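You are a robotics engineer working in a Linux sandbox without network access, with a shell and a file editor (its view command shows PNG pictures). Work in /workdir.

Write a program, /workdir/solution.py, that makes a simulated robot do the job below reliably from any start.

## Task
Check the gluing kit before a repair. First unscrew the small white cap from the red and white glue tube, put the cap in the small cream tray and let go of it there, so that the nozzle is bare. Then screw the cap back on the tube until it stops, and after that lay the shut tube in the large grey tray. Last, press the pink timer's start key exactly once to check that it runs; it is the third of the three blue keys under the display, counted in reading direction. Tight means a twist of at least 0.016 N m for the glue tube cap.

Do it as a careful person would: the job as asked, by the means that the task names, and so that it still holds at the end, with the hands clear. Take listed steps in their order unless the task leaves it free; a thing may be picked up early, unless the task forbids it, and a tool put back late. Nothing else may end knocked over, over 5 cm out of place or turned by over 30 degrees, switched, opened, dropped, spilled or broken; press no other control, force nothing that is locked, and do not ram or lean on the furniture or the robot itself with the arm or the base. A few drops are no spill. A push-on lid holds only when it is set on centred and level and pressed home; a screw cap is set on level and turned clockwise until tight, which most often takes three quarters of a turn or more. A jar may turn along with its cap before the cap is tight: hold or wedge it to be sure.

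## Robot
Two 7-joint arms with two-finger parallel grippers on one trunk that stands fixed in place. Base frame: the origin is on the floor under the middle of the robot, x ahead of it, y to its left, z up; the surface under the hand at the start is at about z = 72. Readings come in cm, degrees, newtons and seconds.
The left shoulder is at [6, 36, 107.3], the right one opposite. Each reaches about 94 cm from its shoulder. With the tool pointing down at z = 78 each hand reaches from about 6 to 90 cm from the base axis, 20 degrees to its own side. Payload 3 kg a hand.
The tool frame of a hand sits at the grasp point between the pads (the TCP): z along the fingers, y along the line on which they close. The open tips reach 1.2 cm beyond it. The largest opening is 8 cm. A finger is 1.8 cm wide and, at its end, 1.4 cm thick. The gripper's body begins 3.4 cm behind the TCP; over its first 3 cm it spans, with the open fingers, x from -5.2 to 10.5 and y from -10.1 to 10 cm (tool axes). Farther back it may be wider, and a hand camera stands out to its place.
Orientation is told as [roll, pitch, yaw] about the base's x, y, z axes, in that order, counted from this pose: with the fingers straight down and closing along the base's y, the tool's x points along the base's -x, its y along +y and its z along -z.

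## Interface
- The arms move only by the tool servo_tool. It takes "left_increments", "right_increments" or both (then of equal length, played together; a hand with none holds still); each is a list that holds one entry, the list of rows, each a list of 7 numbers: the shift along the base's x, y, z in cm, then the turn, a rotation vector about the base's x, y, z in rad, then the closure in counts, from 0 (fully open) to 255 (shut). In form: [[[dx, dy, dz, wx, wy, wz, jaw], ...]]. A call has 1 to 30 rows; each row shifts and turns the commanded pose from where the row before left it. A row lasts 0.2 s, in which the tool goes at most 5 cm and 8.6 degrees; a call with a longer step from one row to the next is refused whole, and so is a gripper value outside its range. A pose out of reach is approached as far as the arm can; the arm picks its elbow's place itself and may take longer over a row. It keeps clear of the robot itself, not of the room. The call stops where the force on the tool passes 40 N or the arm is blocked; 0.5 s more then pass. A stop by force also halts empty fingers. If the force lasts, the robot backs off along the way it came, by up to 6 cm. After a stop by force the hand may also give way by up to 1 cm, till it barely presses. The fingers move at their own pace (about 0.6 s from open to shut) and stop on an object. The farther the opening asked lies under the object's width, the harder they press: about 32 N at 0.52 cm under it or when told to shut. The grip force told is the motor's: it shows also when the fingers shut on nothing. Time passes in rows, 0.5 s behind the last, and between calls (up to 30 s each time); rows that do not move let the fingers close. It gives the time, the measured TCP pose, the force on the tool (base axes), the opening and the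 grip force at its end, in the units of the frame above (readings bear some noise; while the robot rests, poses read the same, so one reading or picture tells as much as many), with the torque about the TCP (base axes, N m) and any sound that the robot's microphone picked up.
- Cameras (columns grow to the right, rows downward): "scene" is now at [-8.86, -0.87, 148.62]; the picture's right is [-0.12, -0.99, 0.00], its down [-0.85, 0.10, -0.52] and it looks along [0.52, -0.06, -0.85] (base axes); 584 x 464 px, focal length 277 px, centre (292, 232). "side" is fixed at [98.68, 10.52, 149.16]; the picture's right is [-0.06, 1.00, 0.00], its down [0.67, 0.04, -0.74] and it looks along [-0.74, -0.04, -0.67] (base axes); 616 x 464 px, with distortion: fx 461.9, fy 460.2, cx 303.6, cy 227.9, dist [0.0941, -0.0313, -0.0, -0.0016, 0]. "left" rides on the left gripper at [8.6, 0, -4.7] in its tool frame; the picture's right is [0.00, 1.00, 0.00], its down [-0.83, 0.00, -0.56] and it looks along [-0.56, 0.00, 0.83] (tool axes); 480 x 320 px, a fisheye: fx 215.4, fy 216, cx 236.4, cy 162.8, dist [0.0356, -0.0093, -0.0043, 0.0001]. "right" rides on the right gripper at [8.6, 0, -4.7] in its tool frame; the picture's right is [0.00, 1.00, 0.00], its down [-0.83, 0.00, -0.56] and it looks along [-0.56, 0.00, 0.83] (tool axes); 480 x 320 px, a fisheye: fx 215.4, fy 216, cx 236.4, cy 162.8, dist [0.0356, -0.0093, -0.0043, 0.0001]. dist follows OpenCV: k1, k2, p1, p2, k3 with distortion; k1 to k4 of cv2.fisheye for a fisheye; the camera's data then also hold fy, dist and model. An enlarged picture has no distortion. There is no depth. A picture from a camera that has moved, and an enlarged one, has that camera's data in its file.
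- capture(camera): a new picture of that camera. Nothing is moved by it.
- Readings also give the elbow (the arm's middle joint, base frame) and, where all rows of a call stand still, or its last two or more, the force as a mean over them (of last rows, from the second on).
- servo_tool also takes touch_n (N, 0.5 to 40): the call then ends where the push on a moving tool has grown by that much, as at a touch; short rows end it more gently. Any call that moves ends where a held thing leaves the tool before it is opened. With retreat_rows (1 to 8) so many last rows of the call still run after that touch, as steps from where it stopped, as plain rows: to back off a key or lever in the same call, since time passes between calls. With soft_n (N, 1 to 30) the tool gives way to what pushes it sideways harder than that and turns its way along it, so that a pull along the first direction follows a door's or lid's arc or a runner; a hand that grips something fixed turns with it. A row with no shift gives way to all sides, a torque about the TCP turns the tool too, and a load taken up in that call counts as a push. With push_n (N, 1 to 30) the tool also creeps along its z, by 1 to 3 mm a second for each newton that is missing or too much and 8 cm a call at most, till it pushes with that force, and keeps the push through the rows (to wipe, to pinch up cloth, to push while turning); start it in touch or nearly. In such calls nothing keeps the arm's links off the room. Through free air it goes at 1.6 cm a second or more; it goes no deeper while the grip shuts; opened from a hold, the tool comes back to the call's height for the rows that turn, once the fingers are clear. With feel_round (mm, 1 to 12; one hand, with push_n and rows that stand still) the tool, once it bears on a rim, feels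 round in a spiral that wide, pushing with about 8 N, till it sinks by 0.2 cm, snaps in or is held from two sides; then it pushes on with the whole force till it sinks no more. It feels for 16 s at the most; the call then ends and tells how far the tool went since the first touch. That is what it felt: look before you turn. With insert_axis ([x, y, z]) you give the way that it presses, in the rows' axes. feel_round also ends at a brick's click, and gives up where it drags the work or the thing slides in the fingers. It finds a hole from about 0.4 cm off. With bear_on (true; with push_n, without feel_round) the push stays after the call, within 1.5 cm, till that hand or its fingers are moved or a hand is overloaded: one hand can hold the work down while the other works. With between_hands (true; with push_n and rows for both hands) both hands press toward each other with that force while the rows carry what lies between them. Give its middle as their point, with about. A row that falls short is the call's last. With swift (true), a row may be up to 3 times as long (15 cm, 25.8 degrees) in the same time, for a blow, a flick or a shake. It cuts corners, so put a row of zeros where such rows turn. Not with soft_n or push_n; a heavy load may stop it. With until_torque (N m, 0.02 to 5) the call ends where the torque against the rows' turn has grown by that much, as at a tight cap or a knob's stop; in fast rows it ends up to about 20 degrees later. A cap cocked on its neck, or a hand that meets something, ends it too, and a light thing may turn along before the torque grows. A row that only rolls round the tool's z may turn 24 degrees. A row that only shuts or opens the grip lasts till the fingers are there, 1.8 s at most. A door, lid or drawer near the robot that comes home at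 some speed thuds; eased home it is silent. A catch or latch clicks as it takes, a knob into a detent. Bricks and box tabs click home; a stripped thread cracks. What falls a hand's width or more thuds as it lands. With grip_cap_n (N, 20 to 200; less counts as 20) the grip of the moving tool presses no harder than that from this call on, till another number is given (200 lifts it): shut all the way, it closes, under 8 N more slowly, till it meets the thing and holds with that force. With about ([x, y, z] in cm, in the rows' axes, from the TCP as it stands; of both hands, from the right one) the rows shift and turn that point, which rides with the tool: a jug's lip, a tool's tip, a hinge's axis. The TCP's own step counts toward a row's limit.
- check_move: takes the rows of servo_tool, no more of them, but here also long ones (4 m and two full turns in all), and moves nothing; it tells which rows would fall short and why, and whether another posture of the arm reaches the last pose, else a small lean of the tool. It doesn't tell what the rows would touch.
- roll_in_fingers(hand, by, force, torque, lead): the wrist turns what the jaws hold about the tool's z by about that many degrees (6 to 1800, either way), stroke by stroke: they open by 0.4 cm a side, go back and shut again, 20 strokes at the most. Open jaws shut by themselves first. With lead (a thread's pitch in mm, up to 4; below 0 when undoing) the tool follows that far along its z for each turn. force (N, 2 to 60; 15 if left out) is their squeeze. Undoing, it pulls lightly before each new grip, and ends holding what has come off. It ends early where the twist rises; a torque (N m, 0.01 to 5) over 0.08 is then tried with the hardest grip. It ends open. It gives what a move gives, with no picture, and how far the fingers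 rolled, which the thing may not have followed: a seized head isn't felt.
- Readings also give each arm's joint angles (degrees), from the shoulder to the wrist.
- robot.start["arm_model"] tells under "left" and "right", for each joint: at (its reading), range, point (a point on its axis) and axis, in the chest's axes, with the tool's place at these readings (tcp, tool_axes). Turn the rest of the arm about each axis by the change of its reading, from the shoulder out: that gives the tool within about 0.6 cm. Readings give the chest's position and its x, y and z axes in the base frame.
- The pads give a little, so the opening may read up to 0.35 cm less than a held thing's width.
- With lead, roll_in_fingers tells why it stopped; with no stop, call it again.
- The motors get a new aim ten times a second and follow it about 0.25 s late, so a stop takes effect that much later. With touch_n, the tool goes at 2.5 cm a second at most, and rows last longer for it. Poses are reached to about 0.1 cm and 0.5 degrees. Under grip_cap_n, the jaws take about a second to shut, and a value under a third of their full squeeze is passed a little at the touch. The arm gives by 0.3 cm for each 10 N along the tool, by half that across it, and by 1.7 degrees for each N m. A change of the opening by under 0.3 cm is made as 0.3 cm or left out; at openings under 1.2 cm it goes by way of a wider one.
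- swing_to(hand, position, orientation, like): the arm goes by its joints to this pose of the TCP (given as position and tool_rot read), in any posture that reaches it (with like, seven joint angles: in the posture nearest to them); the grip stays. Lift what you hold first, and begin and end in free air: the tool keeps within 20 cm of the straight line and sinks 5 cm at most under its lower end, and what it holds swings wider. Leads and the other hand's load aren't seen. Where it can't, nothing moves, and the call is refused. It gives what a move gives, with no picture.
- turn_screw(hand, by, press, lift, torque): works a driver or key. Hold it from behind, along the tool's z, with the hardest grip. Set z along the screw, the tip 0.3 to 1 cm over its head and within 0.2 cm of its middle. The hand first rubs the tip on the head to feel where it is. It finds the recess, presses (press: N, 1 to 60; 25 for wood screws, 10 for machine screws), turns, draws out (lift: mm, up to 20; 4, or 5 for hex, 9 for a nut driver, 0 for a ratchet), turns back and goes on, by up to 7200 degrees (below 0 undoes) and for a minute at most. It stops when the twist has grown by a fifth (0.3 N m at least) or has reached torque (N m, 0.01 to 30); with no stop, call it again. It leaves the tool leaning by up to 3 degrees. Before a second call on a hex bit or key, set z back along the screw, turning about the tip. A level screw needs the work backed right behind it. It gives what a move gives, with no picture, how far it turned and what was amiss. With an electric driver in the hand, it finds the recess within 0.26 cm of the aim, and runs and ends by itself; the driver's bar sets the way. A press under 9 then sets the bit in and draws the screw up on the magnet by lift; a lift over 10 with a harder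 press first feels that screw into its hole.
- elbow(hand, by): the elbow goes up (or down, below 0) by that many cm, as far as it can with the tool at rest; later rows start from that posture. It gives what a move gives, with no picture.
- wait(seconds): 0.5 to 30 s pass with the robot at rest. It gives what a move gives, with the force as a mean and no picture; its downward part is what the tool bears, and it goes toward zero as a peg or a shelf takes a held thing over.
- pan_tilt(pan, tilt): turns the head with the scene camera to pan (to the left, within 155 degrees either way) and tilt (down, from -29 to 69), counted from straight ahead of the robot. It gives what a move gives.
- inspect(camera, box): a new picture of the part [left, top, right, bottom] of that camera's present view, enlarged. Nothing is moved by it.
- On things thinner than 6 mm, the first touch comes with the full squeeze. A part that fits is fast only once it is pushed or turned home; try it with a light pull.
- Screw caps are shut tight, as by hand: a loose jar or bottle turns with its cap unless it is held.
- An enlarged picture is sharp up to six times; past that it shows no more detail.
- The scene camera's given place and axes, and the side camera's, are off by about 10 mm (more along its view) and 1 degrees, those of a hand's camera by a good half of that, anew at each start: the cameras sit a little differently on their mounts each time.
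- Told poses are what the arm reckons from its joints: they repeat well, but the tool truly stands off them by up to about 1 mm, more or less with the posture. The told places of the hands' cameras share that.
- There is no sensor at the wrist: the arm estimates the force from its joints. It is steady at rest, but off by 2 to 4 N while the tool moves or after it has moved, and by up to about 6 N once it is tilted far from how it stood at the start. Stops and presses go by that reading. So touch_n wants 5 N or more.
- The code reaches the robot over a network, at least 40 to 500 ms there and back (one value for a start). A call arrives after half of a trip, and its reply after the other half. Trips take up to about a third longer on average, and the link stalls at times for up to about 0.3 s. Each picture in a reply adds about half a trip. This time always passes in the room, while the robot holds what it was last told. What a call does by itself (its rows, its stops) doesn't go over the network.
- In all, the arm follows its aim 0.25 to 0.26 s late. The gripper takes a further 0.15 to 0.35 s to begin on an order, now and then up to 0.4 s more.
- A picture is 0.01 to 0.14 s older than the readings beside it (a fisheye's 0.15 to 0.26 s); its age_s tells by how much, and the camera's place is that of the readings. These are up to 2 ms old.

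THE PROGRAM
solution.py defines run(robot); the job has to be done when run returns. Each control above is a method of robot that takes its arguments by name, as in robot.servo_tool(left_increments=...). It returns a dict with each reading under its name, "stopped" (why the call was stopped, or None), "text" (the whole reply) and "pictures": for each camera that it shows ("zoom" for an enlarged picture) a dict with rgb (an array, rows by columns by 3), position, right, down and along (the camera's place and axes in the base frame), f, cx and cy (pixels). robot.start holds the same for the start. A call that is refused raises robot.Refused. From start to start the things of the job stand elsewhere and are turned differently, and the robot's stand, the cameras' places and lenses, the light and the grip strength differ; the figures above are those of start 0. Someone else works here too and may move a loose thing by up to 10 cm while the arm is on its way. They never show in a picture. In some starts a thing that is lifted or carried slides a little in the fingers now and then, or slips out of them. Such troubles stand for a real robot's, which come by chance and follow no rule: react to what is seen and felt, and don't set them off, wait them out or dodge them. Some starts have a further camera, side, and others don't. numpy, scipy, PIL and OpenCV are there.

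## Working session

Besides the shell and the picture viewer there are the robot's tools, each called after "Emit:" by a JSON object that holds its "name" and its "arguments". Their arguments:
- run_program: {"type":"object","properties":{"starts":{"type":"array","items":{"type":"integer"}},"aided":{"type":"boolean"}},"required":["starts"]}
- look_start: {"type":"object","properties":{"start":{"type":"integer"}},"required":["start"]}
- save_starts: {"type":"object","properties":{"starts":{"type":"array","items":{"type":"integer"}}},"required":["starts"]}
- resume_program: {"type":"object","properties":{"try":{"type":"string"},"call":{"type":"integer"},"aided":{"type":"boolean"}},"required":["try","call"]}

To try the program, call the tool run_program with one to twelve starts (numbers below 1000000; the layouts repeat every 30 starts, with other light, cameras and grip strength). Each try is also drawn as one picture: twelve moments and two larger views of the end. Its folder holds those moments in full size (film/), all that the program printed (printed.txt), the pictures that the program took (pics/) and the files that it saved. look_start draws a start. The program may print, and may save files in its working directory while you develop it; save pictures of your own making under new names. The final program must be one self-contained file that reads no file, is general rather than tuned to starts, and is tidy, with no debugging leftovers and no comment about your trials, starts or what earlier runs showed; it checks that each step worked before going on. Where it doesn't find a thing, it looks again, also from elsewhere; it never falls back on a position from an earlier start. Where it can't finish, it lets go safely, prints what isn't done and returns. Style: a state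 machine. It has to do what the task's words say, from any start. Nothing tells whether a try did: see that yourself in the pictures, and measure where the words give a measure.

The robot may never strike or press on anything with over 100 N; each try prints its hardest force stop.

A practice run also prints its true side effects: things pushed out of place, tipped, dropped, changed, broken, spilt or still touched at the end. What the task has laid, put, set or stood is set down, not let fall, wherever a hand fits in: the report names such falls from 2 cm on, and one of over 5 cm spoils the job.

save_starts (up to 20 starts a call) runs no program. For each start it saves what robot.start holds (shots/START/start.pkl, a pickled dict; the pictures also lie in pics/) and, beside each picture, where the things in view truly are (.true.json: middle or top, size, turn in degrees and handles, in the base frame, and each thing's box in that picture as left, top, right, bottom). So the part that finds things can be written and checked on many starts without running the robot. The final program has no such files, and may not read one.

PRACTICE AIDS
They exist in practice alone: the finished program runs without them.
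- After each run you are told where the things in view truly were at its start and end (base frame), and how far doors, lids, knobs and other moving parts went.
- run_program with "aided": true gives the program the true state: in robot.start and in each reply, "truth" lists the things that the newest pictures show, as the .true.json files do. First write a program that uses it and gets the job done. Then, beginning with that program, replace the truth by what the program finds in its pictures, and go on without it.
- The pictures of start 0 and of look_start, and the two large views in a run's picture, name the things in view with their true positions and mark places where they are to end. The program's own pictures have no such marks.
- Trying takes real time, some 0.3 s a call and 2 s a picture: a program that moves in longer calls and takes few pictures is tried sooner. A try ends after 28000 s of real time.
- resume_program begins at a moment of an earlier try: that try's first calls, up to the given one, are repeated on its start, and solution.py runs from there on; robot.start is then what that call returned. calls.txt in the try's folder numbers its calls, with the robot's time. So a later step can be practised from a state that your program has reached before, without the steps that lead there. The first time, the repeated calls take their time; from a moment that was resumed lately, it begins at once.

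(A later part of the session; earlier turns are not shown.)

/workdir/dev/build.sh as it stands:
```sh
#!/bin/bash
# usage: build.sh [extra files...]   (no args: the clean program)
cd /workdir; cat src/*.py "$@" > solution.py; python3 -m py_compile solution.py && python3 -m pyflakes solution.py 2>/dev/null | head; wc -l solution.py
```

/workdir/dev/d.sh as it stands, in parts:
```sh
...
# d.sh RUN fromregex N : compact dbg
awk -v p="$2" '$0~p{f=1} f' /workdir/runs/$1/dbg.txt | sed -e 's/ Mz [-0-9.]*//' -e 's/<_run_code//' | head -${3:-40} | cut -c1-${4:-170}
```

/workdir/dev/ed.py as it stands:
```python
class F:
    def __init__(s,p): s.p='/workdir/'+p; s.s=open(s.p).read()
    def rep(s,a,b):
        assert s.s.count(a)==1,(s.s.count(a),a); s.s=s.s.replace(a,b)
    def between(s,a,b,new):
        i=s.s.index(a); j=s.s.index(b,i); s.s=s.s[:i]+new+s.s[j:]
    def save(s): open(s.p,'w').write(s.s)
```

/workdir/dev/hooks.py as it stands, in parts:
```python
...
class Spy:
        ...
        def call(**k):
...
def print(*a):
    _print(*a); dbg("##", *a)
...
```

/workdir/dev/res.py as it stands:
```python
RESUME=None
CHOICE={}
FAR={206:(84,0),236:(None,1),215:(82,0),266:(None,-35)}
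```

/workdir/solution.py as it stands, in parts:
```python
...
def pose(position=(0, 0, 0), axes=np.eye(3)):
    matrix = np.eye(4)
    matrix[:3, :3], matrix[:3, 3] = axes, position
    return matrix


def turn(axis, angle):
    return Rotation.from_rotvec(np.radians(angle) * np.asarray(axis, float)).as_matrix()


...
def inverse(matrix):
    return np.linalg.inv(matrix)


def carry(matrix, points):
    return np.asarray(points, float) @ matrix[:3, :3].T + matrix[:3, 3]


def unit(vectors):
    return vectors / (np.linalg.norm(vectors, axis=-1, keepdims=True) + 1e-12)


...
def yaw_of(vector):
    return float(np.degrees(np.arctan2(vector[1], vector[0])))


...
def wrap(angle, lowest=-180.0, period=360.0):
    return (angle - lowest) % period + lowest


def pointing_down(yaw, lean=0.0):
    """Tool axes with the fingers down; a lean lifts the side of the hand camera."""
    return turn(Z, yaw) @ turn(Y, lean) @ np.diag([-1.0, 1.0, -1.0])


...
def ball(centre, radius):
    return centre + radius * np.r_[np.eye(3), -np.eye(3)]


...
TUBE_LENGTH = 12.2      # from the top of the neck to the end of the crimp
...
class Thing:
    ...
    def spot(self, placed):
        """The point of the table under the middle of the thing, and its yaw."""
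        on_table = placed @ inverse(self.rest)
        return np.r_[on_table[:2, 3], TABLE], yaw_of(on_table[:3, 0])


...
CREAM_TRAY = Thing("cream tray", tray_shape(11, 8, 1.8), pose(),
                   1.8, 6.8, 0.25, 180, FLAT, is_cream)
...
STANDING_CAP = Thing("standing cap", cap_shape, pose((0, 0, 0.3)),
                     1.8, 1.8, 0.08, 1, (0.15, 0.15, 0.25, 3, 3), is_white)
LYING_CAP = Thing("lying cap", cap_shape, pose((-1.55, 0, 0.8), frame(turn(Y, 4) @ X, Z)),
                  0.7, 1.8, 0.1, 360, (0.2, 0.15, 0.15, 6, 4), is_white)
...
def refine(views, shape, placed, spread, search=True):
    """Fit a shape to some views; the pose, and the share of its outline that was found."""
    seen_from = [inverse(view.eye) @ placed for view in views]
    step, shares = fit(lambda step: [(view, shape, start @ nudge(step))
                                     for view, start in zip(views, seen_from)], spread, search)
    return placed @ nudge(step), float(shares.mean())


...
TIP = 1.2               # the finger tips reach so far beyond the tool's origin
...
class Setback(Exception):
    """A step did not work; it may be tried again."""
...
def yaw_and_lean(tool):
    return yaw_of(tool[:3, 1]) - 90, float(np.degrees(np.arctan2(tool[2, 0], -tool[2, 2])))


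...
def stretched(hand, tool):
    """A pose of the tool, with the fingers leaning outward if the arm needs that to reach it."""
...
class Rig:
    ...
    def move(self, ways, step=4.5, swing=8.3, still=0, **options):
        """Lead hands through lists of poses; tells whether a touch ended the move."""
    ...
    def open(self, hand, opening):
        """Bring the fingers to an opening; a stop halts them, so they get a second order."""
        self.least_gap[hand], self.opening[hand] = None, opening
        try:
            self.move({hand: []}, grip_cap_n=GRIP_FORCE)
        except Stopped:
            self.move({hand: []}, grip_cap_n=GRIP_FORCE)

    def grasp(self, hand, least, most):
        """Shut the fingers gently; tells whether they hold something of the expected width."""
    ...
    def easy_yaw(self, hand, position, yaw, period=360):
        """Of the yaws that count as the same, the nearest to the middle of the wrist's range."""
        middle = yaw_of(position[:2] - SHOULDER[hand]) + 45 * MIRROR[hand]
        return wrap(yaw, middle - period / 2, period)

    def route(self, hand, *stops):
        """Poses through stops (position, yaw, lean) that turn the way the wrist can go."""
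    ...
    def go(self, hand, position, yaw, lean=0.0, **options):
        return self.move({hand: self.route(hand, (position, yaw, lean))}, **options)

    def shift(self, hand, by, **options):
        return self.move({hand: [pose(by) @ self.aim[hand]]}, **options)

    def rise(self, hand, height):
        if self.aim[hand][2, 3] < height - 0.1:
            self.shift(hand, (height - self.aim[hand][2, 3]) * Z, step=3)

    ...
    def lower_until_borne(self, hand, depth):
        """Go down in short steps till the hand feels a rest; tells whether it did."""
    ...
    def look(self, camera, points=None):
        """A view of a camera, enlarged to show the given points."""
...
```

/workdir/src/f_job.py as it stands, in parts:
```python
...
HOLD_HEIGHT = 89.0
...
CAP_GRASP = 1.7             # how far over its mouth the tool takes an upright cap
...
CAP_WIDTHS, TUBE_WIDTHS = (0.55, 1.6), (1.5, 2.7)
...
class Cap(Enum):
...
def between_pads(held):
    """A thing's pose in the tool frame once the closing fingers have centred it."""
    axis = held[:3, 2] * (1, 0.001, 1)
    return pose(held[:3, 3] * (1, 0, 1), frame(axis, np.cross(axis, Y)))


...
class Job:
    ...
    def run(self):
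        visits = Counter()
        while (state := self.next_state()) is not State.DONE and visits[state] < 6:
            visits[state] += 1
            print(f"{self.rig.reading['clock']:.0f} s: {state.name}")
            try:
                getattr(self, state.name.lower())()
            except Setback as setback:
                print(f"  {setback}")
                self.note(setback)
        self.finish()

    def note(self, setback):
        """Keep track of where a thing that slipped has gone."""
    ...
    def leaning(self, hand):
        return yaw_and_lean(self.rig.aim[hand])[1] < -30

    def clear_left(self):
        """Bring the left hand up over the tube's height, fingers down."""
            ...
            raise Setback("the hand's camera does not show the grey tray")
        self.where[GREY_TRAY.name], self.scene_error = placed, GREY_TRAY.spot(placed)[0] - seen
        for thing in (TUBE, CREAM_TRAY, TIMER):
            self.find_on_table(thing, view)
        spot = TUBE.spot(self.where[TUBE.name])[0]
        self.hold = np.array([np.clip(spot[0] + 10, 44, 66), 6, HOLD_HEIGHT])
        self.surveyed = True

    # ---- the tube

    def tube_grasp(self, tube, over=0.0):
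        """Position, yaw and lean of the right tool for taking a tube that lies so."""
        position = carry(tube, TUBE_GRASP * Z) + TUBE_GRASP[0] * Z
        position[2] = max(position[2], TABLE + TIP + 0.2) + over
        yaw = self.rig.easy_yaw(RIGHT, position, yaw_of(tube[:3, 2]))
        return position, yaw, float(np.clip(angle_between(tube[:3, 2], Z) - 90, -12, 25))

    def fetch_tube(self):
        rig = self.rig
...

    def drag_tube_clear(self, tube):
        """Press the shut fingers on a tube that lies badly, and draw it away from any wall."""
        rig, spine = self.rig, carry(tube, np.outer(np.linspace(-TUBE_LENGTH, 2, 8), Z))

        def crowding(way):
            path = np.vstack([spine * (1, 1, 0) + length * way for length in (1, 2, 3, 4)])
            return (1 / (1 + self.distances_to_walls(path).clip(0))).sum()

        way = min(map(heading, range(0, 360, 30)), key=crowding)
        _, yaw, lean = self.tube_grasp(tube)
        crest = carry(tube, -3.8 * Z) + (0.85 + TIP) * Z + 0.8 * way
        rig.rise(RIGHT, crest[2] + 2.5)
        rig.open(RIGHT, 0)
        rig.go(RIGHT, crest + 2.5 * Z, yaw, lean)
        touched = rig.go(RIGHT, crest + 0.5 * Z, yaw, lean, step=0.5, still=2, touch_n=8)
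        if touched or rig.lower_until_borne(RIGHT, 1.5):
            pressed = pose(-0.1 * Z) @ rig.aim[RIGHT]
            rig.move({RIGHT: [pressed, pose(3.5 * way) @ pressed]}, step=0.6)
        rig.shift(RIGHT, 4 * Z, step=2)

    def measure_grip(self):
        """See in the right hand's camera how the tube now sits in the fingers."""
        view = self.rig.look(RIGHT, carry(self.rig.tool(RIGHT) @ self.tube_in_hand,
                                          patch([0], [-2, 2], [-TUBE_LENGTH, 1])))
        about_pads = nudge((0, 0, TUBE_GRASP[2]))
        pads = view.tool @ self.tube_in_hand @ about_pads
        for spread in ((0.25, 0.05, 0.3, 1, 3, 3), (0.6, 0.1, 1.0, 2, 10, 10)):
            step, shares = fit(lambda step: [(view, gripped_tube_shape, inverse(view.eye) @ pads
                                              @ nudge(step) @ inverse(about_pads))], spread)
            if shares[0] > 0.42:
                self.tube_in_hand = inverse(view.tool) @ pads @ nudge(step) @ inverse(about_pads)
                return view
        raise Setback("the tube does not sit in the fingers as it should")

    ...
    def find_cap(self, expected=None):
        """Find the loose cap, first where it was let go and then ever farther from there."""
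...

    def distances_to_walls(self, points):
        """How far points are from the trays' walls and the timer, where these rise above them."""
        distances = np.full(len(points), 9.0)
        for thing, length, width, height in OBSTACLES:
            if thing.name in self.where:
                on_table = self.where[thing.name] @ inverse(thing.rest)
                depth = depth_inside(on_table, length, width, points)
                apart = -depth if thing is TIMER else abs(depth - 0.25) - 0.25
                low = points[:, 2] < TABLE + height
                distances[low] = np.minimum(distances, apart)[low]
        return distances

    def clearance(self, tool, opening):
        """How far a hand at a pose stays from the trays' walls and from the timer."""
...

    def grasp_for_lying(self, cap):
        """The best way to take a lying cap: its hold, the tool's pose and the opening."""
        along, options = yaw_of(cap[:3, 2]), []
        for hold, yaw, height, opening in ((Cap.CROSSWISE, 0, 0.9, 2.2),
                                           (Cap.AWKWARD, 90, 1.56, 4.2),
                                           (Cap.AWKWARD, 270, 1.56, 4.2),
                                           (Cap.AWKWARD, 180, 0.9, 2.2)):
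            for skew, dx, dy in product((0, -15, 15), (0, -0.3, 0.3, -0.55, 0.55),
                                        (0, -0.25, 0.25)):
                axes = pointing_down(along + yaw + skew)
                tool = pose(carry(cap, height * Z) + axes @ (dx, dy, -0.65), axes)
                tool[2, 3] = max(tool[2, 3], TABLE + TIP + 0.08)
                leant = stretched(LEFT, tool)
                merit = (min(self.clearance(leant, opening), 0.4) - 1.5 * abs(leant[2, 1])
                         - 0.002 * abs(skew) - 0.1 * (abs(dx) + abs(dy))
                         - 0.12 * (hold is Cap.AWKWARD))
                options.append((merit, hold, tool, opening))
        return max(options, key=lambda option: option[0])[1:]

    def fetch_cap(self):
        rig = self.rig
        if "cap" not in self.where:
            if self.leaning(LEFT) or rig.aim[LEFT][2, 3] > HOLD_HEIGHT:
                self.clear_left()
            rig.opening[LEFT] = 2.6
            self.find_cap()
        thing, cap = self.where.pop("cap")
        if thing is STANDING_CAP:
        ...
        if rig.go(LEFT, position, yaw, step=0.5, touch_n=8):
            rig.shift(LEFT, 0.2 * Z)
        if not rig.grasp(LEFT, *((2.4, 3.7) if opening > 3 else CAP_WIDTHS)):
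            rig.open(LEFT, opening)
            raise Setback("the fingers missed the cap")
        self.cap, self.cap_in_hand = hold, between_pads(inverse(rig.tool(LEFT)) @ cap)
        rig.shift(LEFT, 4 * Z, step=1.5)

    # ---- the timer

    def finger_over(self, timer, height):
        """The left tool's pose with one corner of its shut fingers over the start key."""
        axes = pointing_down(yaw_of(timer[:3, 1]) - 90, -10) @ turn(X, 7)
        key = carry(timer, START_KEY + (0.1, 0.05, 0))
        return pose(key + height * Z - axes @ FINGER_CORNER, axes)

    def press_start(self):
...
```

```bash
cd /workdir; for s in 236 266; do echo == $s; grep -v "^   fit" runs/038_start$s/dbg.txt | awk '/INJECTED/{f=1} f' | sed -e 's/ | R .*Mz [-0-9.]*//' -e 's/<_run_code//' -e 's/tube \[[^]]*\] t[0-9]* y[-0-9.]*//' | head -42 | cut -c1-150; done; cat dev/rv.py
```

```text
== 236
##   INJECTED knock
## 102 s: FETCH_CAP
73 102.6 go<make_room R L [70.39 -8.7  80.92] y-34 j6 g 0.07 F [-0.8  0.1 -0.5]  
74 104.0 shift<rise L L [70.38 -8.7  90.12] y-34 j6 g 2.57 F [ 0.1 -0.2  0. ]  
75 105.2 go<find_cap L L [70.71 -7.53 93.03] y-24 j14 g 2.57 F [-1.2  0.5 -0.6]  
76 pic 19 left look<find_cap   cap [73.2, -9.6, 72.8] t97 y52.0
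77 107.3 go<find_cap L L [72.88 -9.64 84.04] y10 j47 g 2.57 F [-0.2 -0.5 -0.1]  
78 108.3 go<view_cap L L [72.92 -9.59 80.48] y10 j46 g 2.57 F [-0.3 -0.7 -1.4]  
79 pic 20 left look<view_cap   cap [73.2, -9.6, 72.8] t97 y52.0
80 109.8 spin<view_cap L L [72.97 -9.63 80.51] y-50 j-11 g 2.57 F [-0.2 -0.1 -0.5]  
81 pic 21 left look<view_cap   cap [73.2, -9.6, 72.8] t97 y52.0
82 112.2 fetch_cap L L [71.84 -9.15 76.7 ] y-11 j26 g 2.18 F [-0.7  0.4  0.6]  
83 pic 22 left look<fetch_cap   cap [73.2, -9.6, 72.8] t97 y52.0
84 114.4 go<fetch_cap L L [71.91 -9.15 73.67] y-11 j26 g 2.18 F [ 1.4 -0.3  1.8]  
85 115.8 open<grasp L L [71.92 -9.12 73.69] y-11 j26 g 1.25 F [0.9 1.3 2.6]  
86 116.9 shift<fetch_cap L L [71.86 -9.11 77.54] y-11 j27 g 1.25 F [0.1 0.4 0. ]  
STATE SEAT_CAP call 86
## 117 s: SEAT_CAP
87 117.9 shift<rise L L [71.9  -9.12 81.04] y-11 j27 g 1.25 F [ 0.6  0.2 -0.9]  
88 118.9 go<seat_cap L L [70.86 -4.37 84.08] y-28 j10 g 0.04 F [-0.2 -0.9 -0.2] stopped in row 3 (left hand): the held thing left the tool; the comman
89 120.0 go<seat_cap  L [70.85 -4.36 84.09] y-28 j10 g 0.04 F [ 0.4 -0.   0.2]  
##   the left hand lost what it held
90 122.0 note  L [70.85 -4.36 84.09] y-28 j10 g 0.04 F [-0.  -0.8  0.6]  
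STATE FETCH_CAP call 90
## 122 s: FETCH_CAP
91 123.0 shift<rise L L [70.83 -4.33 90.01] y-28 j10 g 2.64 F [-0.3  0.6  0.3]  
92 125.0 go<find_cap L L [72.75 -4.37 92.98] y15 j49 g 2.64 F [ 1.2  0.7 -1.1]  
93 pic 23 left look<find_cap   cap [79.3, -7.3, 72.5] t97 y-84.0
94 126.6 go<find_cap L L [72.28 -4.38 84.13] y10 j44 g 2.64 F [ 0.8  0.  -0.7]  
95 127.5 go<view_cap L L [72.28 -4.35 80.56] y10 j44 g 2.64 F [0.8 0.4 1. ]  
96 pic 24 left look<view_cap   cap [79.3, -7.3, 72.5] t97 y-84.0
97 129.1 spin<view_cap L L [72.28 -4.35 80.53] y-50 j-12 g 2.64 F [ 0.6  0.5 -0.6]  
98 pic 25 left look<view_cap   cap [79.3, -7.3, 72.5] t97 y-84.0
99 131.9 go<find_cap L L [ 72.54 -14.87  84.06] y11 j50 g 2.64 F [-0.6  0.5 -1.1]  
100 133.0 go<view_cap L L [ 72.55 -14.82  80.6 ] y10 j49 g 2.64 F [0.6 0.2 0.6]  
101 pic 26 left look<view_cap   cap [79.3, -7.3, 72.5] t97 y-84.0
102 134.5 spin<view_cap L L [ 72.53 -14.87  80.53] y-51 j-8 g 2.64 F [-0.2 -1.1  0.3]  
103 pic 27 left look<view_cap   cap [79.3, -7.3, 72.5] t97 y-84.0
104 137.3 go<find_cap L L [78.59 -7.9  84.12] y11 j43 g 2.64 F [ 0.2 -0.7 -0.7]  
105 138.3 go<view_cap L L [78.55 -7.83 80.56] y10 j42 g 2.64 F [-0.8 -1.1 -0.8]  
106 pic 28 left look<view_cap   cap [79.3, -7.3, 72.5] t97 y-84.0
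107 139.8 spin<view_cap L L [78.55 -7.88 80.55] y-52 j-14 g 2.64 F [ 0.4  0.  -0.7]  
== 266
##   INJECTED knock
## 125 s: FETCH_CAP
70 126.5 go<make_room R L [70.31 -8.71 80.88] y-70 j-29 g 0.0 F [-0.6  0.2  0.7]  
71 128.2 shift<rise L L [70.31 -8.67 89.9 ] y-70 j-29 g 2.6 F [-0.4 -1.   0.7]  
72 130.5 go<find_cap L L [70.83 -7.52 93.03] y-24 j13 g 2.6 F [-2.2  0.1  0.2]  
73 pic 18 left look<find_cap   cap [70.3, -12.0, 72.8] t97 y-178.0
74 133.4 go<find_cap L L [ 70.29 -12.07  84.06] y10 j49 g 2.6 F [-2.2  0.2  1.5]  
75 134.7 go<view_cap L L [ 70.27 -12.08  80.51] y10 j48 g 2.6 F [-0.9  0.5  1.5]  
76 pic 19 left look<view_cap   cap [70.3, -12.0, 72.8] t97 y-178.0
77 136.9 spin<view_cap L L [ 70.29 -12.03  80.53] y-50 j-9 g 2.6 F [-1.2 -0.4  0.8]  
78 pic 20 left look<view_cap   cap [70.3, -12.0, 72.8] t97 y-178.0
79 140.4 fetch_cap L L [ 70.33 -11.05  76.79] y-103 j-60 g 2.2 F [-0.4  1.   0.2]  
80 pic 21 left look<fetch_cap   cap [70.3, -12.0, 72.8] t97 y-178.0
81 143.1 go<fetch_cap L L [ 70.29 -11.02  75.2 ] y-103 j-59 g 2.2 F [-0.3  0.   2.3] stopped in row 6 (left hand): the force on the tool changed by as
82 144.5 go<fetch_cap  L [ 70.29 -11.02  75.19] y-103 j-59 g 2.2 F [-0.6  0.3  3.2]  
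83 145.7 shift<fetch_cap L L [ 70.29 -11.02  75.27] y-103 j-59 g 2.2 F [-1.9 -0.2 -0.2]  
84 147.6 open<grasp L L [ 70.31 -11.01  75.33] y-103 j-59 g 0.0 F [-1.8 -0.4  0. ]  
85 149.1 open<fetch_cap L L [ 70.31 -11.02  75.33] y-103 j-59 g 2.2 F [-1.8 -0.4  0. ]  
##   the fingers missed the cap
STATE FETCH_CAP call 85
## 149 s: FETCH_CAP
86 150.1 go<make_room R L [ 70.33 -10.96  75.35] y-103 j-59 g 2.2 F [-2.2 -0.6  0.4]  
87 152.0 shift<rise L L [ 70.33 -10.99  89.98] y-103 j-59 g 2.6 F [0.  0.7 0.1]  
88 156.3 go<find_cap L L [69.22 -9.74 92.91] y16 j53 g 2.6 F [0.6 0.2 0.2]  
89 pic 22 left look<find_cap   cap [70.3, -12.0, 72.8] t97 y-178.0
90 158.9 go<find_cap L L [ 71.72 -14.53  83.91] y10 j49 g 2.6 F [-0.5  1.7  0.7]  
91 160.2 go<view_cap L L [ 71.75 -14.54  80.44] y10 j49 g 2.6 F [-1.3 -0.1  1.1]  
92 pic 23 left look<view_cap   cap [70.3, -12.0, 72.8] t97 y-178.0
93 162.5 spin<view_cap L L [ 71.77 -14.49  80.43] y-51 j-9 g 2.6 F [-1.1  1.   0.4]  
94 pic 24 left look<view_cap   cap [70.3, -12.0, 72.8] t97 y-178.0
95 166.4 go<find_cap L L [67.2  -5.75 83.93] y10 j46 g 2.6 F [-1.4 -0.1  1.6]  
96 167.7 go<view_cap L L [67.17 -5.73 80.46] y10 j45 g 2.6 F [-1.4 -0.2  0.8]  
97 pic 25 left look<view_cap   cap [70.3, -12.0, 72.8] t97 y-178.0
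98 169.9 spin<view_cap L L [67.2  -5.71 80.47] y-50 j-10 g 2.6 F [-0.4  0.4  0.6]  
99 pic 26 left look<view_cap   cap [70.3, -12.0, 72.8] t97 y-178.0
100 173.7 go<find_cap L L [72.79 -3.76 83.94] y10 j42 g 2.6 F [-0.7 -0.3  0.8]  
101 175.0 go<view_cap L L [72.78 -3.75 80.41] y10 j41 g 2.6 F [-0.5  1.   0.6]  
102 pic 27 left look<view_cap   cap [70.3, -12.0, 72.8] t97 y-178.0
103 177.3 spin<view_cap L L [72.75 -3.69 80.43] y-50 j-15 g 2.6 F [-1.4  0.6  1.4]  
104 pic 28 left look<view_cap   cap [70.3, -12.0, 72.8] t97 y-178.0
105 180.9 go<find_cap L L [ 69.89 -11.93  83.99] y10 j48 g 2.6 F [-1.  -0.9 -0.4]  
106 182.2 go<view_cap L L [ 69.87 -11.95  80.39] y10 j48 g 2.6 F [-1.5  0.3  1. ]  
# usage: rv.py RUN fit|pic n n n ...  -> v/r.png
import sys,pickle,cv2,numpy as np
sys.path.insert(0,'/workdir/dev')
def load(run):
    REC,OVER=pickle.load(open(f'/workdir/runs/{run}/rec.pkl','rb'))
    P={}
    for name,k,o in REC:
        for p in (o.get('pictures') or {}).values():
            if 'n' in p: P[p['n']]=p
    return REC,OVER,P
def tile(ims,cols,size):
    out=[]
    for im in ims:
        s=size/max(im.shape[:2]);im=cv2.resize(im,None,fx=s,fy=s,interpolation=cv2.INTER_AREA if s<1 else cv2.INTER_CUBIC)
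        c=np.zeros((size,size,3),np.uint8);c[:im.shape[0],:im.shape[1]]=im[:size,:size];out.append(c)
    while len(out)%cols: out.append(np.zeros((size,size,3),np.uint8))
    return np.vstack([np.hstack(out[i:i+cols]) for i in range(0,len(out),cols)])
if __name__=='__main__':
    ims=[];run=None;mode='pic'
    for a in sys.argv[1:]:
        if '_start' in a: REC,OVER,P=load(a);run=a;continue
        if a in('fit','pic'): mode=a;continue
        n=int(a)
        if mode=='pic':
            im=P[n]['rgb'][:,:,::-1].copy();cv2.putText(im,f'{run[-8:]} p{n}',(4,16),0,.55,(0,255,255),2);ims.append(im)
        else:
            who,sh,items=OVER[n];d={}
            for k,uv in items:
                im=d.setdefault(k,P[k]['rgb'][:,:,::-1].copy())
                for u,v in uv:
                    if abs(u)<5e3 and abs(v)<5e3: cv2.circle(im,(int(u*16),int(v*16)),22,(0,255,0),-1,cv2.LINE_AA,4)
            for k,im in d.items(): cv2.putText(im,f'f{n} p{k} {who[:14]}',(4,16),0,.55,(0,255,255),2);ims.append(im)
    cols=min(len(ims),3 if len(ims)<=6 else 4);size=640 if len(ims)<=2 else 500 if cols==3 else 380
    cv2.imwrite('/workdir/v/r.png',tile(ims,cols,size))
```

```bash
cd /workdir; python3 dev/rv.py 038_start266 pic 19 20 21 038_start236 pic 21 22 23
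```

```text
(no output)
```

View /workdir/v/r.png

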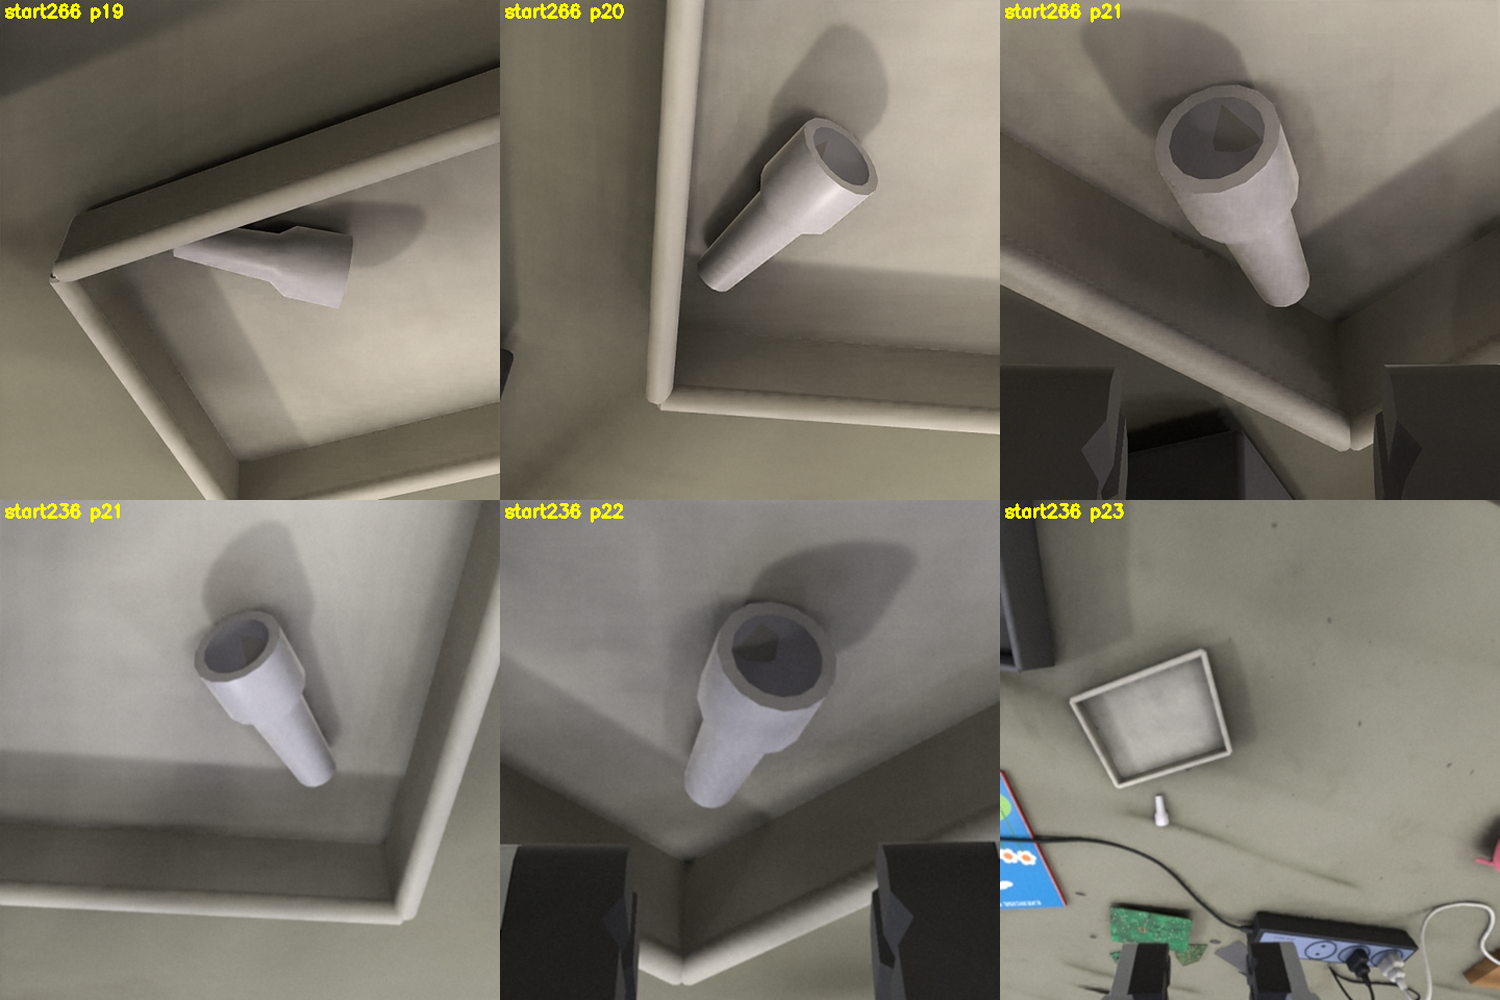

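```bash
cd /workdir; cat src/c_shapes.py | sed -n 1,123p | grep -n "CAP\|cap" | head -30; sed -n 1,60p src/d_search.py
```

```text
24:# crimp.  The cap's frame lies in its mouth, with z toward its tip.
26:CAP_LENGTH = 3.125
27:CAP_HOME = -0.62        # the height of the mouth of a tight cap
37:def cap_shape(eye):
39:    tip = (12, (-180, 180)) if eye[2] > CAP_LENGTH else (6, (-85, 85))
40:    snout = np.vstack([flanks(eye, (1.7, 0.43, 0.43), (CAP_LENGTH, 0.34, 0.34), 8),
41:                       arc(eye, CAP_LENGTH, 0.34, *tip)])
61:def tight_cap_shape(eye):
62:    rows = cap_shape(eye - CAP_HOME * Z)
63:    rows[:, 2] += CAP_HOME

# ----------------------------------------------------------------- searching

TABLE = 72.0


@dataclass(frozen=True)
class Thing:
    """How a thing looks when it rests on the table."""
    name: str
    shape: object
    rest: np.ndarray        # the pose of its shape, from the spot of the table under its middle
    level: float            # the height over the table of most of its outline
    radius: float
    cell: float             # the fineness of the search
    period: float           # the turn after which it looks the same
    spread: tuple           # how far the fit may stray from what the search gave
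    looks_right: object     # a test of its colours
    propped: tuple = None   # how far the fit may stray if the thing leans on something

    def at(self, x, y, yaw):
        return pose((x, y, TABLE), turn(Z, yaw)) @ self.rest

    def spot(self, placed):
        """The point of the table under the middle of the thing, and its yaw."""
        on_table = placed @ inverse(self.rest)
        return np.r_[on_table[:2, 3], TABLE], yaw_of(on_table[:3, 0])


def tints_at(view, placed, points):
    """The tints at some points of a thing; not a number if most are out of view."""
    spots = np.rint(view.pixels(carry(placed, points))).astype(int)
    spots = spots[((spots >= 0) & (spots < view.rgb.shape[1::-1])).all(axis=1)]
    if len(spots) < len(points) / 4:
        return np.full((1, 3), np.nan)
    return tints(view.rgb[None, spots[:, 1], spots[:, 0]])[0]


def colour_at(view, placed, points):
    return np.median(tints_at(view, placed, points), axis=0)


def tray_colour(view, placed, length, width, height):
    """How a tray differs from the table round it: in brightness, in blueness, in gaudiness."""
    inside = patch(np.linspace(-0.4, 0.4, 9) * length, np.linspace(-0.4, 0.4, 7) * width, [height])
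    outside = rectangle(length + 3 + height, width + 3 + height, 0, 12)[:, :3]
    round_it = tints_at(view, placed, outside)
    table = np.median(round_it[np.argsort(round_it[:, 0])[len(round_it) // 2:]], axis=0)
    difference = tints_at(view, placed, inside) - table
    bright, _, blue = np.median(difference, axis=0)
    return bright, blue, np.percentile(np.hypot(difference[:, 1], difference[:, 2]), 65)


def is_cream(view, placed):
    bright, blue, gaudy = tray_colour(view, placed, 11, 8, 1.8)
    return bright > -0.3 and blue > -0.05 and gaudy < 0.15


def is_grey(view, placed):
    bright, blue, gaudy = tray_colour(view, placed, 26, 18, 5)
```

```bash
cd /workdir; cat > /tmp/e.py <<'EOF'
import sys; sys.path.insert(0,'/workdir/dev')
from ed import F
f=F('src/f_job.py')
# shared dragging
f.between('    def drag_tube_clear(self, tube):','    def measure_grip(self):','''    def drag_tube_clear(self, tube):
        way = self.way_from_walls(carry(tube, np.outer(np.linspace(-TUBE_LENGTH, 2, 8), Z)))
        crest = carry(tube, -3.8 * Z) + (0.85 + TIP) * Z + 0.8 * way
        self.drag(RIGHT, 3.5 * way, crest, *self.tube_grasp(tube)[1:])

''')
i=f.s.index('    def distances_to_walls(self, points):'); j=f.s.index('    def grasp_for_lying(self, cap):')
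walls=f.s[i:j]; f.s=f.s[:i]+f.s[j:]
f.rep('''    # ---- the tube

''','''    # ---- things that lie near a wall

'''+walls+'''    def way_from_walls(self, points):
        """The direction along the table in which some points get clear of the walls best."""
        def crowding(way):
            path = np.vstack([points * (1, 1, 0) + length * way for length in (1, 2, 3, 4)])
            return (1 / (1 + self.distances_to_walls(path).clip(0))).sum()

        return min(map(heading, range(0, 360, 30)), key=crowding)

    def drag(self, hand, by, position, yaw, lean=0.0):
        """Press the shut fingers on what they meet near a position, and draw it along."""
        rig = self.rig
        rig.rise(hand, position[2] + 2.5)
        rig.open(hand, 0)
        rig.go(hand, position + 2.5 * Z, yaw, lean)
        touched = rig.go(hand, position + 0.5 * Z, yaw, lean, step=0.5, still=2, touch_n=8)
        if touched or rig.lower_until_borne(hand, 1.5):
            pressed = pose(-0.1 * Z) @ rig.aim[hand]
            rig.move({hand: [pressed, pose(by) @ pressed]}, step=0.6)
        rig.shift(hand, 4 * Z, step=2)

    # ---- the tube

''')
f.between('    def fetch_cap(self):','    # ---- the timer','''    def grasp_for_standing(self, cap):
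        yaw = yaw_and_lean(self.rig.aim[LEFT])[0]
        tools = [pose(carry(cap, CAP_GRASP * Z), pointing_down(yaw + by)) for by in (0, 60, -60)]
        return Cap.UPRIGHT, max(tools, key=lambda tool: min(self.clearance(tool, 2.4), 1)), 2.4

    def drag_cap_clear(self, cap):
        """Draw a lying cap away from the walls, and find it again."""
        way = self.way_from_walls(carry(cap, np.outer([0, 1, 2], Z)))
        crest, options = carry(cap, 0.6 * Z) + (0.6 + TIP) * Z, []
        for yaw, dx, dy in product(range(0, 180, 15), np.linspace(-0.6, 0.6, 5), (0, -0.8, 0.8)):
            offset = pointing_down(yaw) @ (dx, dy, 0)
            tool = stretched(LEFT, pose(crest + offset, pointing_down(yaw)))
            merit = min(self.clearance(tool, 0), 0.25) - 0.05 * offset @ way
            options.append((merit, crest + offset, yaw))
        _, position, yaw = max(options, key=lambda option: option[0])
        self.drag(LEFT, 2.5 * way, position, self.rig.easy_yaw(LEFT, position, yaw, 180))
        self.rig.opening[LEFT], self.cap_spot = 2.6, self.cap_spot + 1.5 * way
        self.find_cap((LYING_CAP, pose(1.5 * way) @ cap))

    def pick_cap_up(self, cap, hold, goal, opening):
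        """Take the loose cap; tells whether the fingers have it."""
        rig, position = self.rig, goal[:3, 3]
        yaw = rig.easy_yaw(LEFT, position, yaw_and_lean(goal)[0])
        rig.opening[LEFT] = opening
        way = rig.route(LEFT, (position + 6 * Z, yaw, 0), (position + 3.2 * Z, yaw, 0))
        rig.move({LEFT: way}, still=1)
        view = rig.look(LEFT, ball(carry(cap, 1.5 * Z), 2.4))
        if refine([view], cap_shape, cap, (0.1, 0.1, 0.1, 2, 2))[1] < 0.3:
            raise Setback("the cap is no longer where it was")
        if rig.go(LEFT, position, yaw, step=0.5, touch_n=8):
            rig.shift(LEFT, 0.2 * Z)
        if not rig.grasp(LEFT, *((2.4, 3.7) if opening > 3 else CAP_WIDTHS)):
            rig.open(LEFT, opening)
            return False
        self.cap, self.cap_in_hand = hold, between_pads(inverse(rig.tool(LEFT)) @ cap)
        rig.shift(LEFT, 4 * Z, step=1.5)
        return True

    def fetch_cap(self):
        rig = self.rig
        if "cap" not in self.where:
            if self.leaning(LEFT) or rig.aim[LEFT][2, 3] > HOLD_HEIGHT:
                self.clear_left()
            rig.opening[LEFT] = 2.6
            self.find_cap()
        thing, cap = self.where.pop("cap")
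        if thing is STANDING_CAP:
            if not self.pick_cap_up(cap, *self.grasp_for_standing(cap)):
                raise Setback("the fingers missed the cap")
            return
        hold, goal, opening = self.grasp_for_lying(cap)
        crowded = self.clearance(stretched(LEFT, goal), opening) < 0.1
        if crowded or not self.pick_cap_up(cap, hold, goal, opening):
            self.drag_cap_clear(cap)
            raise Setback("the fingers could not get round the cap where it lay")

''')
f.rep("visits[state] < 6","visits[state] < 8")
f.save()
EOF
python3 /tmp/e.py; dev/build.sh; awk 'length>100' solution.py
cat > dev/exp_wall.py <<'EOF'

def _truth_cap(rig):
    o = rig.call("capture", camera=LEFT)
    return [(x["centre"], x.get("tilt"), x.get("yaw")) for x in o.get("truth") or [] if x["name"] == "glue tube cap" and "centre" in x]
def _exp(self):
    rig = self.rig; rng = np.random.default_rng(SEED); self.cap_stowed = True
    for trial in range(TRIALS):
        n = 0; t0 = rig.reading["clock"]
        while self.cap in (Cap.LOOSE, Cap.AWKWARD) and n < 9:
            n += 1
            try: (self.fetch_cap if self.cap is Cap.LOOSE else self.stow_cap)()
            except Setback as s: print("    ", s); self.note(s)
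        print(trial, "->", self.cap.name, "visits", n, "%.0f s" % (rig.reading["clock"] - t0))
        if self.cap is Cap.LOOSE: break
        tray = self.where[CREAM_TRAY.name]; spot, yaw = CREAM_TRAY.spot(tray)
        sx, sy = rng.choice([-1, 1], 2); R = turn(Z, yaw)
        try:
            rig.go(LEFT, spot + 6 * Z, rig.easy_yaw(LEFT, spot, yaw + rng.choice([0, 90]) + rng.uniform(-25, 25), 180))
            rig.shift(LEFT, -3.2 * Z, step=1.5); rig.open(LEFT, 2.8); rig.shift(LEFT, 4 * Z); rig.open(LEFT, 0)
            self.cap, self.cap_spot = Cap.LOOSE, spot.copy(); rig.opening[LEFT] = 2.6
            thing, cap = self.find_cap((LYING_CAP, rig.tool(LEFT) @ self.cap_in_hand)); self.where.pop("cap")
            c = thing.spot(cap)[0]; goal = spot + R @ (sx * rng.choice([4.0, 4.0, 1.0]), sy * rng.choice([2.8, 2.8, 1.0]), 0)
            way = unit(goal - c); y = rig.easy_yaw(LEFT, c, yaw_of(way), 180); rig.open(LEFT, 0)
            h = 3.9 if thing is STANDING_CAP else 1.6
            rig.go(LEFT, c - 2.4 * way + 5 * Z, y); rig.go(LEFT, c - 2.4 * way + h * Z, y, step=1, touch_n=8)
            rig.go(LEFT, goal - 2.3 * way + h * Z, y, step=0.8, touch_n=6); rig.shift(LEFT, -0.5 * way + 5 * Z, step=2)
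            tc = _truth_cap(rig)
            if tc: print("  placed", (R.T @ (np.array(tc[0][0]) - spot))[:2].round(1), "tilt", tc[0][1], "yaw", round(wrap(tc[0][2] - yaw)))
            rig.opening[LEFT] = 2.6
        except Setback as s: print("  setup:", s); self.note(s)
Job.run = _exp
EOF
printf 'RESUME=("034_start5306",65)\nSEED=1;TRIALS=7\n' > dev/res.py; dev/build.sh dev/hooks.py dev/res.py dev/exp_wall.py; grep -n "STATE" runs/024_start63/dbg.txt | head -8; grep -n "STATE" runs/026_start106/dbg.txt | head -8
```

```text
1801 solution.py
1903 solution.py
1:STATE SURVEY call 0
24:STATE FETCH_TUBE call 11
36:STATE UNSCREW call 19
69:STATE STOW_CAP call 44
96:STATE FETCH_CAP call 63
104:STATE SEAT_CAP call 68
131:STATE TIGHTEN call 88
157:STATE LAY_TUBE call 108
1:STATE SURVEY call 0
24:STATE FETCH_TUBE call 11
36:STATE UNSCREW call 19
69:STATE STOW_CAP call 44
98:STATE FETCH_CAP call 65
106:STATE SEAT_CAP call 70
138:STATE TIGHTEN call 95
164:STATE LAY_TUBE call 115
```

```bash
cd /workdir; printf 'RESUME=("026_start106",65)\nSEED=1;TRIALS=8\n' > dev/res.py; dev/build.sh dev/hooks.py dev/res.py dev/exp_wall.py
```

```text
1903 solution.py
```

Emit:
{"name": "resume_program", "arguments": {"try": "026_start106", "call": 65, "aided": true}}

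```text
start 106: the program ran to its end; ended at 1969 s after 1647 calls; force stops 0; side effects: glue tube is still touched; glue tube/cap is still touched; picture: runs/039_start106/film.png
truly, at the start (base frame, cm): glue tube middle [43.0, 9.9, 72.8], turned -90.0 degrees; glue tube cap middle [36.8, 9.8, 73.3], turned -90.0 degrees; screw tray top [51.3, -0.1, 72.2], turned -165.0 degrees; scrap tray top [46.3, -20.9, 72.2], turned 89.0 degrees; timer start key middle [55.4, 30.0, 74.3], slid to -0.0 (shut 0.0, open 0.2); timer minute key middle [55.4, 34.0, 74.3], slid to -0.0 (shut 0.0, open 0.2); timer second key middle [55.4, 32.0, 74.3], slid to -0.0 (shut 0.0, open 0.2); pink kitchen timer middle [58.0, 32.0, 74.3], turned -90.0 degrees; test lamp cord middle [73.2, 36.9, 74.7]; scrap tray middle [46.3, -20.9, 74.5], turned 89.0 degrees; screw tray middle [51.3, -0.1, 72.9], turned -165.0 degrees; test lamp plug middle [78.4, 28.0, 76.5], turned -86.0 degrees; soldering iron plug middle [78.8, 23.0, 76.5], turned -86.0 degrees; power strip middle [79.1, 19.2, 73.6], turned -86.0 degrees; test lamp holder middle [77.0, 55.0, 75.1], turned -90.0 degrees; power strip switch middle [79.6, 11.8, 75.4], turned to -0.0 degrees (shut 0.0, open 24.0)
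truly, at the end (base frame, cm): glue tube middle [47.5, -49.3, 86.7], turned 164.0 degrees; glue tube cap middle [55.8, -21.1, 79.8], turned 129.0 degrees; screw tray top [51.4, -0.2, 72.2], turned -164.0 degrees; scrap tray top [46.3, -20.9, 72.2], turned 89.0 degrees; timer start key middle [55.4, 30.0, 74.3], slid to -0.0 (shut 0.0, open 0.2); scrap tray middle [46.3, -20.9, 74.5], turned 89.0 degrees; blue notebook cover middle [75.5, -26.4, 72.5], turned to -0.0 degrees (shut 0.0, open 180.0); blue notebook middle [75.6, -26.5, 72.2], turned -72.0 degrees; blue mains tester middle [66.5, -42.6, 72.7], turned -87.0 degrees; screw tray middle [51.4, -0.2, 72.9], turned -164.0 degrees; yellow notebook cover middle [78.9, -38.2, 72.8], turned to -0.0 degrees (shut 0.0, open 180.0); yellow notebook middle [78.9, -38.3, 72.5], turned -80.0 degrees; red-ringed circuit board middle [83.5, -5.1, 72.7], turned -84.0 degrees; power strip switch middle [79.6, 11.8, 75.4], turned to -0.0 degrees (shut 0.0, open 24.0); small square circuit board middle [93.5, -7.0, 72.4], turned -62.0 degrees; circuit board shard middle [90.0, 1.7, 72.1], turned -85.0 degrees
truly, parts that move: timer start key slides from 0 (shut) to 2 (open) mm: -0 at the start, -0 to -0 on the way, -0 at the end; timer minute key slides from 0 (shut) to 2 (open) mm: -0 at the start, -0 to -0 on the way, -0 at the end; timer second key slides from 0 (shut) to 2 (open) mm: -0 at the start, -0 to -0 on the way, -0 at the end; power strip switch turns from 0 (shut) to 24 (open) degrees: -0 at the start, -0 to -0 on the way, -0 at the end; blue notebook cover turns from 0 (shut) to 180 (open) degrees: -0 at the start, -0 to -0 on the way, -0 at the end; yellow notebook cover turns from 0 (shut) to 180 (open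) degrees: -0 at the start, -0 to -0 on the way, -0 at the end
0 -> UPRIGHT visits 1 6 s
  placed [ 0.  -0.1] tilt 0 yaw 71
1 -> UPRIGHT visits 1 15 s
  placed [ 2.9 -1.9] tilt 97 yaw 83
     the fingers could not get round the cap where it lay
     the fingers could not get round the cap where it lay
  the cap rests in the cream tray
  the cap rests in the cream tray
  the cap rests in the cream tray
2 -> AWKWARD visits 9 147 s
  setup: the cap is not to be seen
     the cap is not to be seen
     the cap is not to be seen
     the cap is not to be seen
     the cap is not to be seen
     the cap is not to be seen
     the cap is not to be seen
     the cap is not to be seen
     the cap is not to be seen
     the cap is not to be seen
3 -> LOOSE visits 9 1491 s
```

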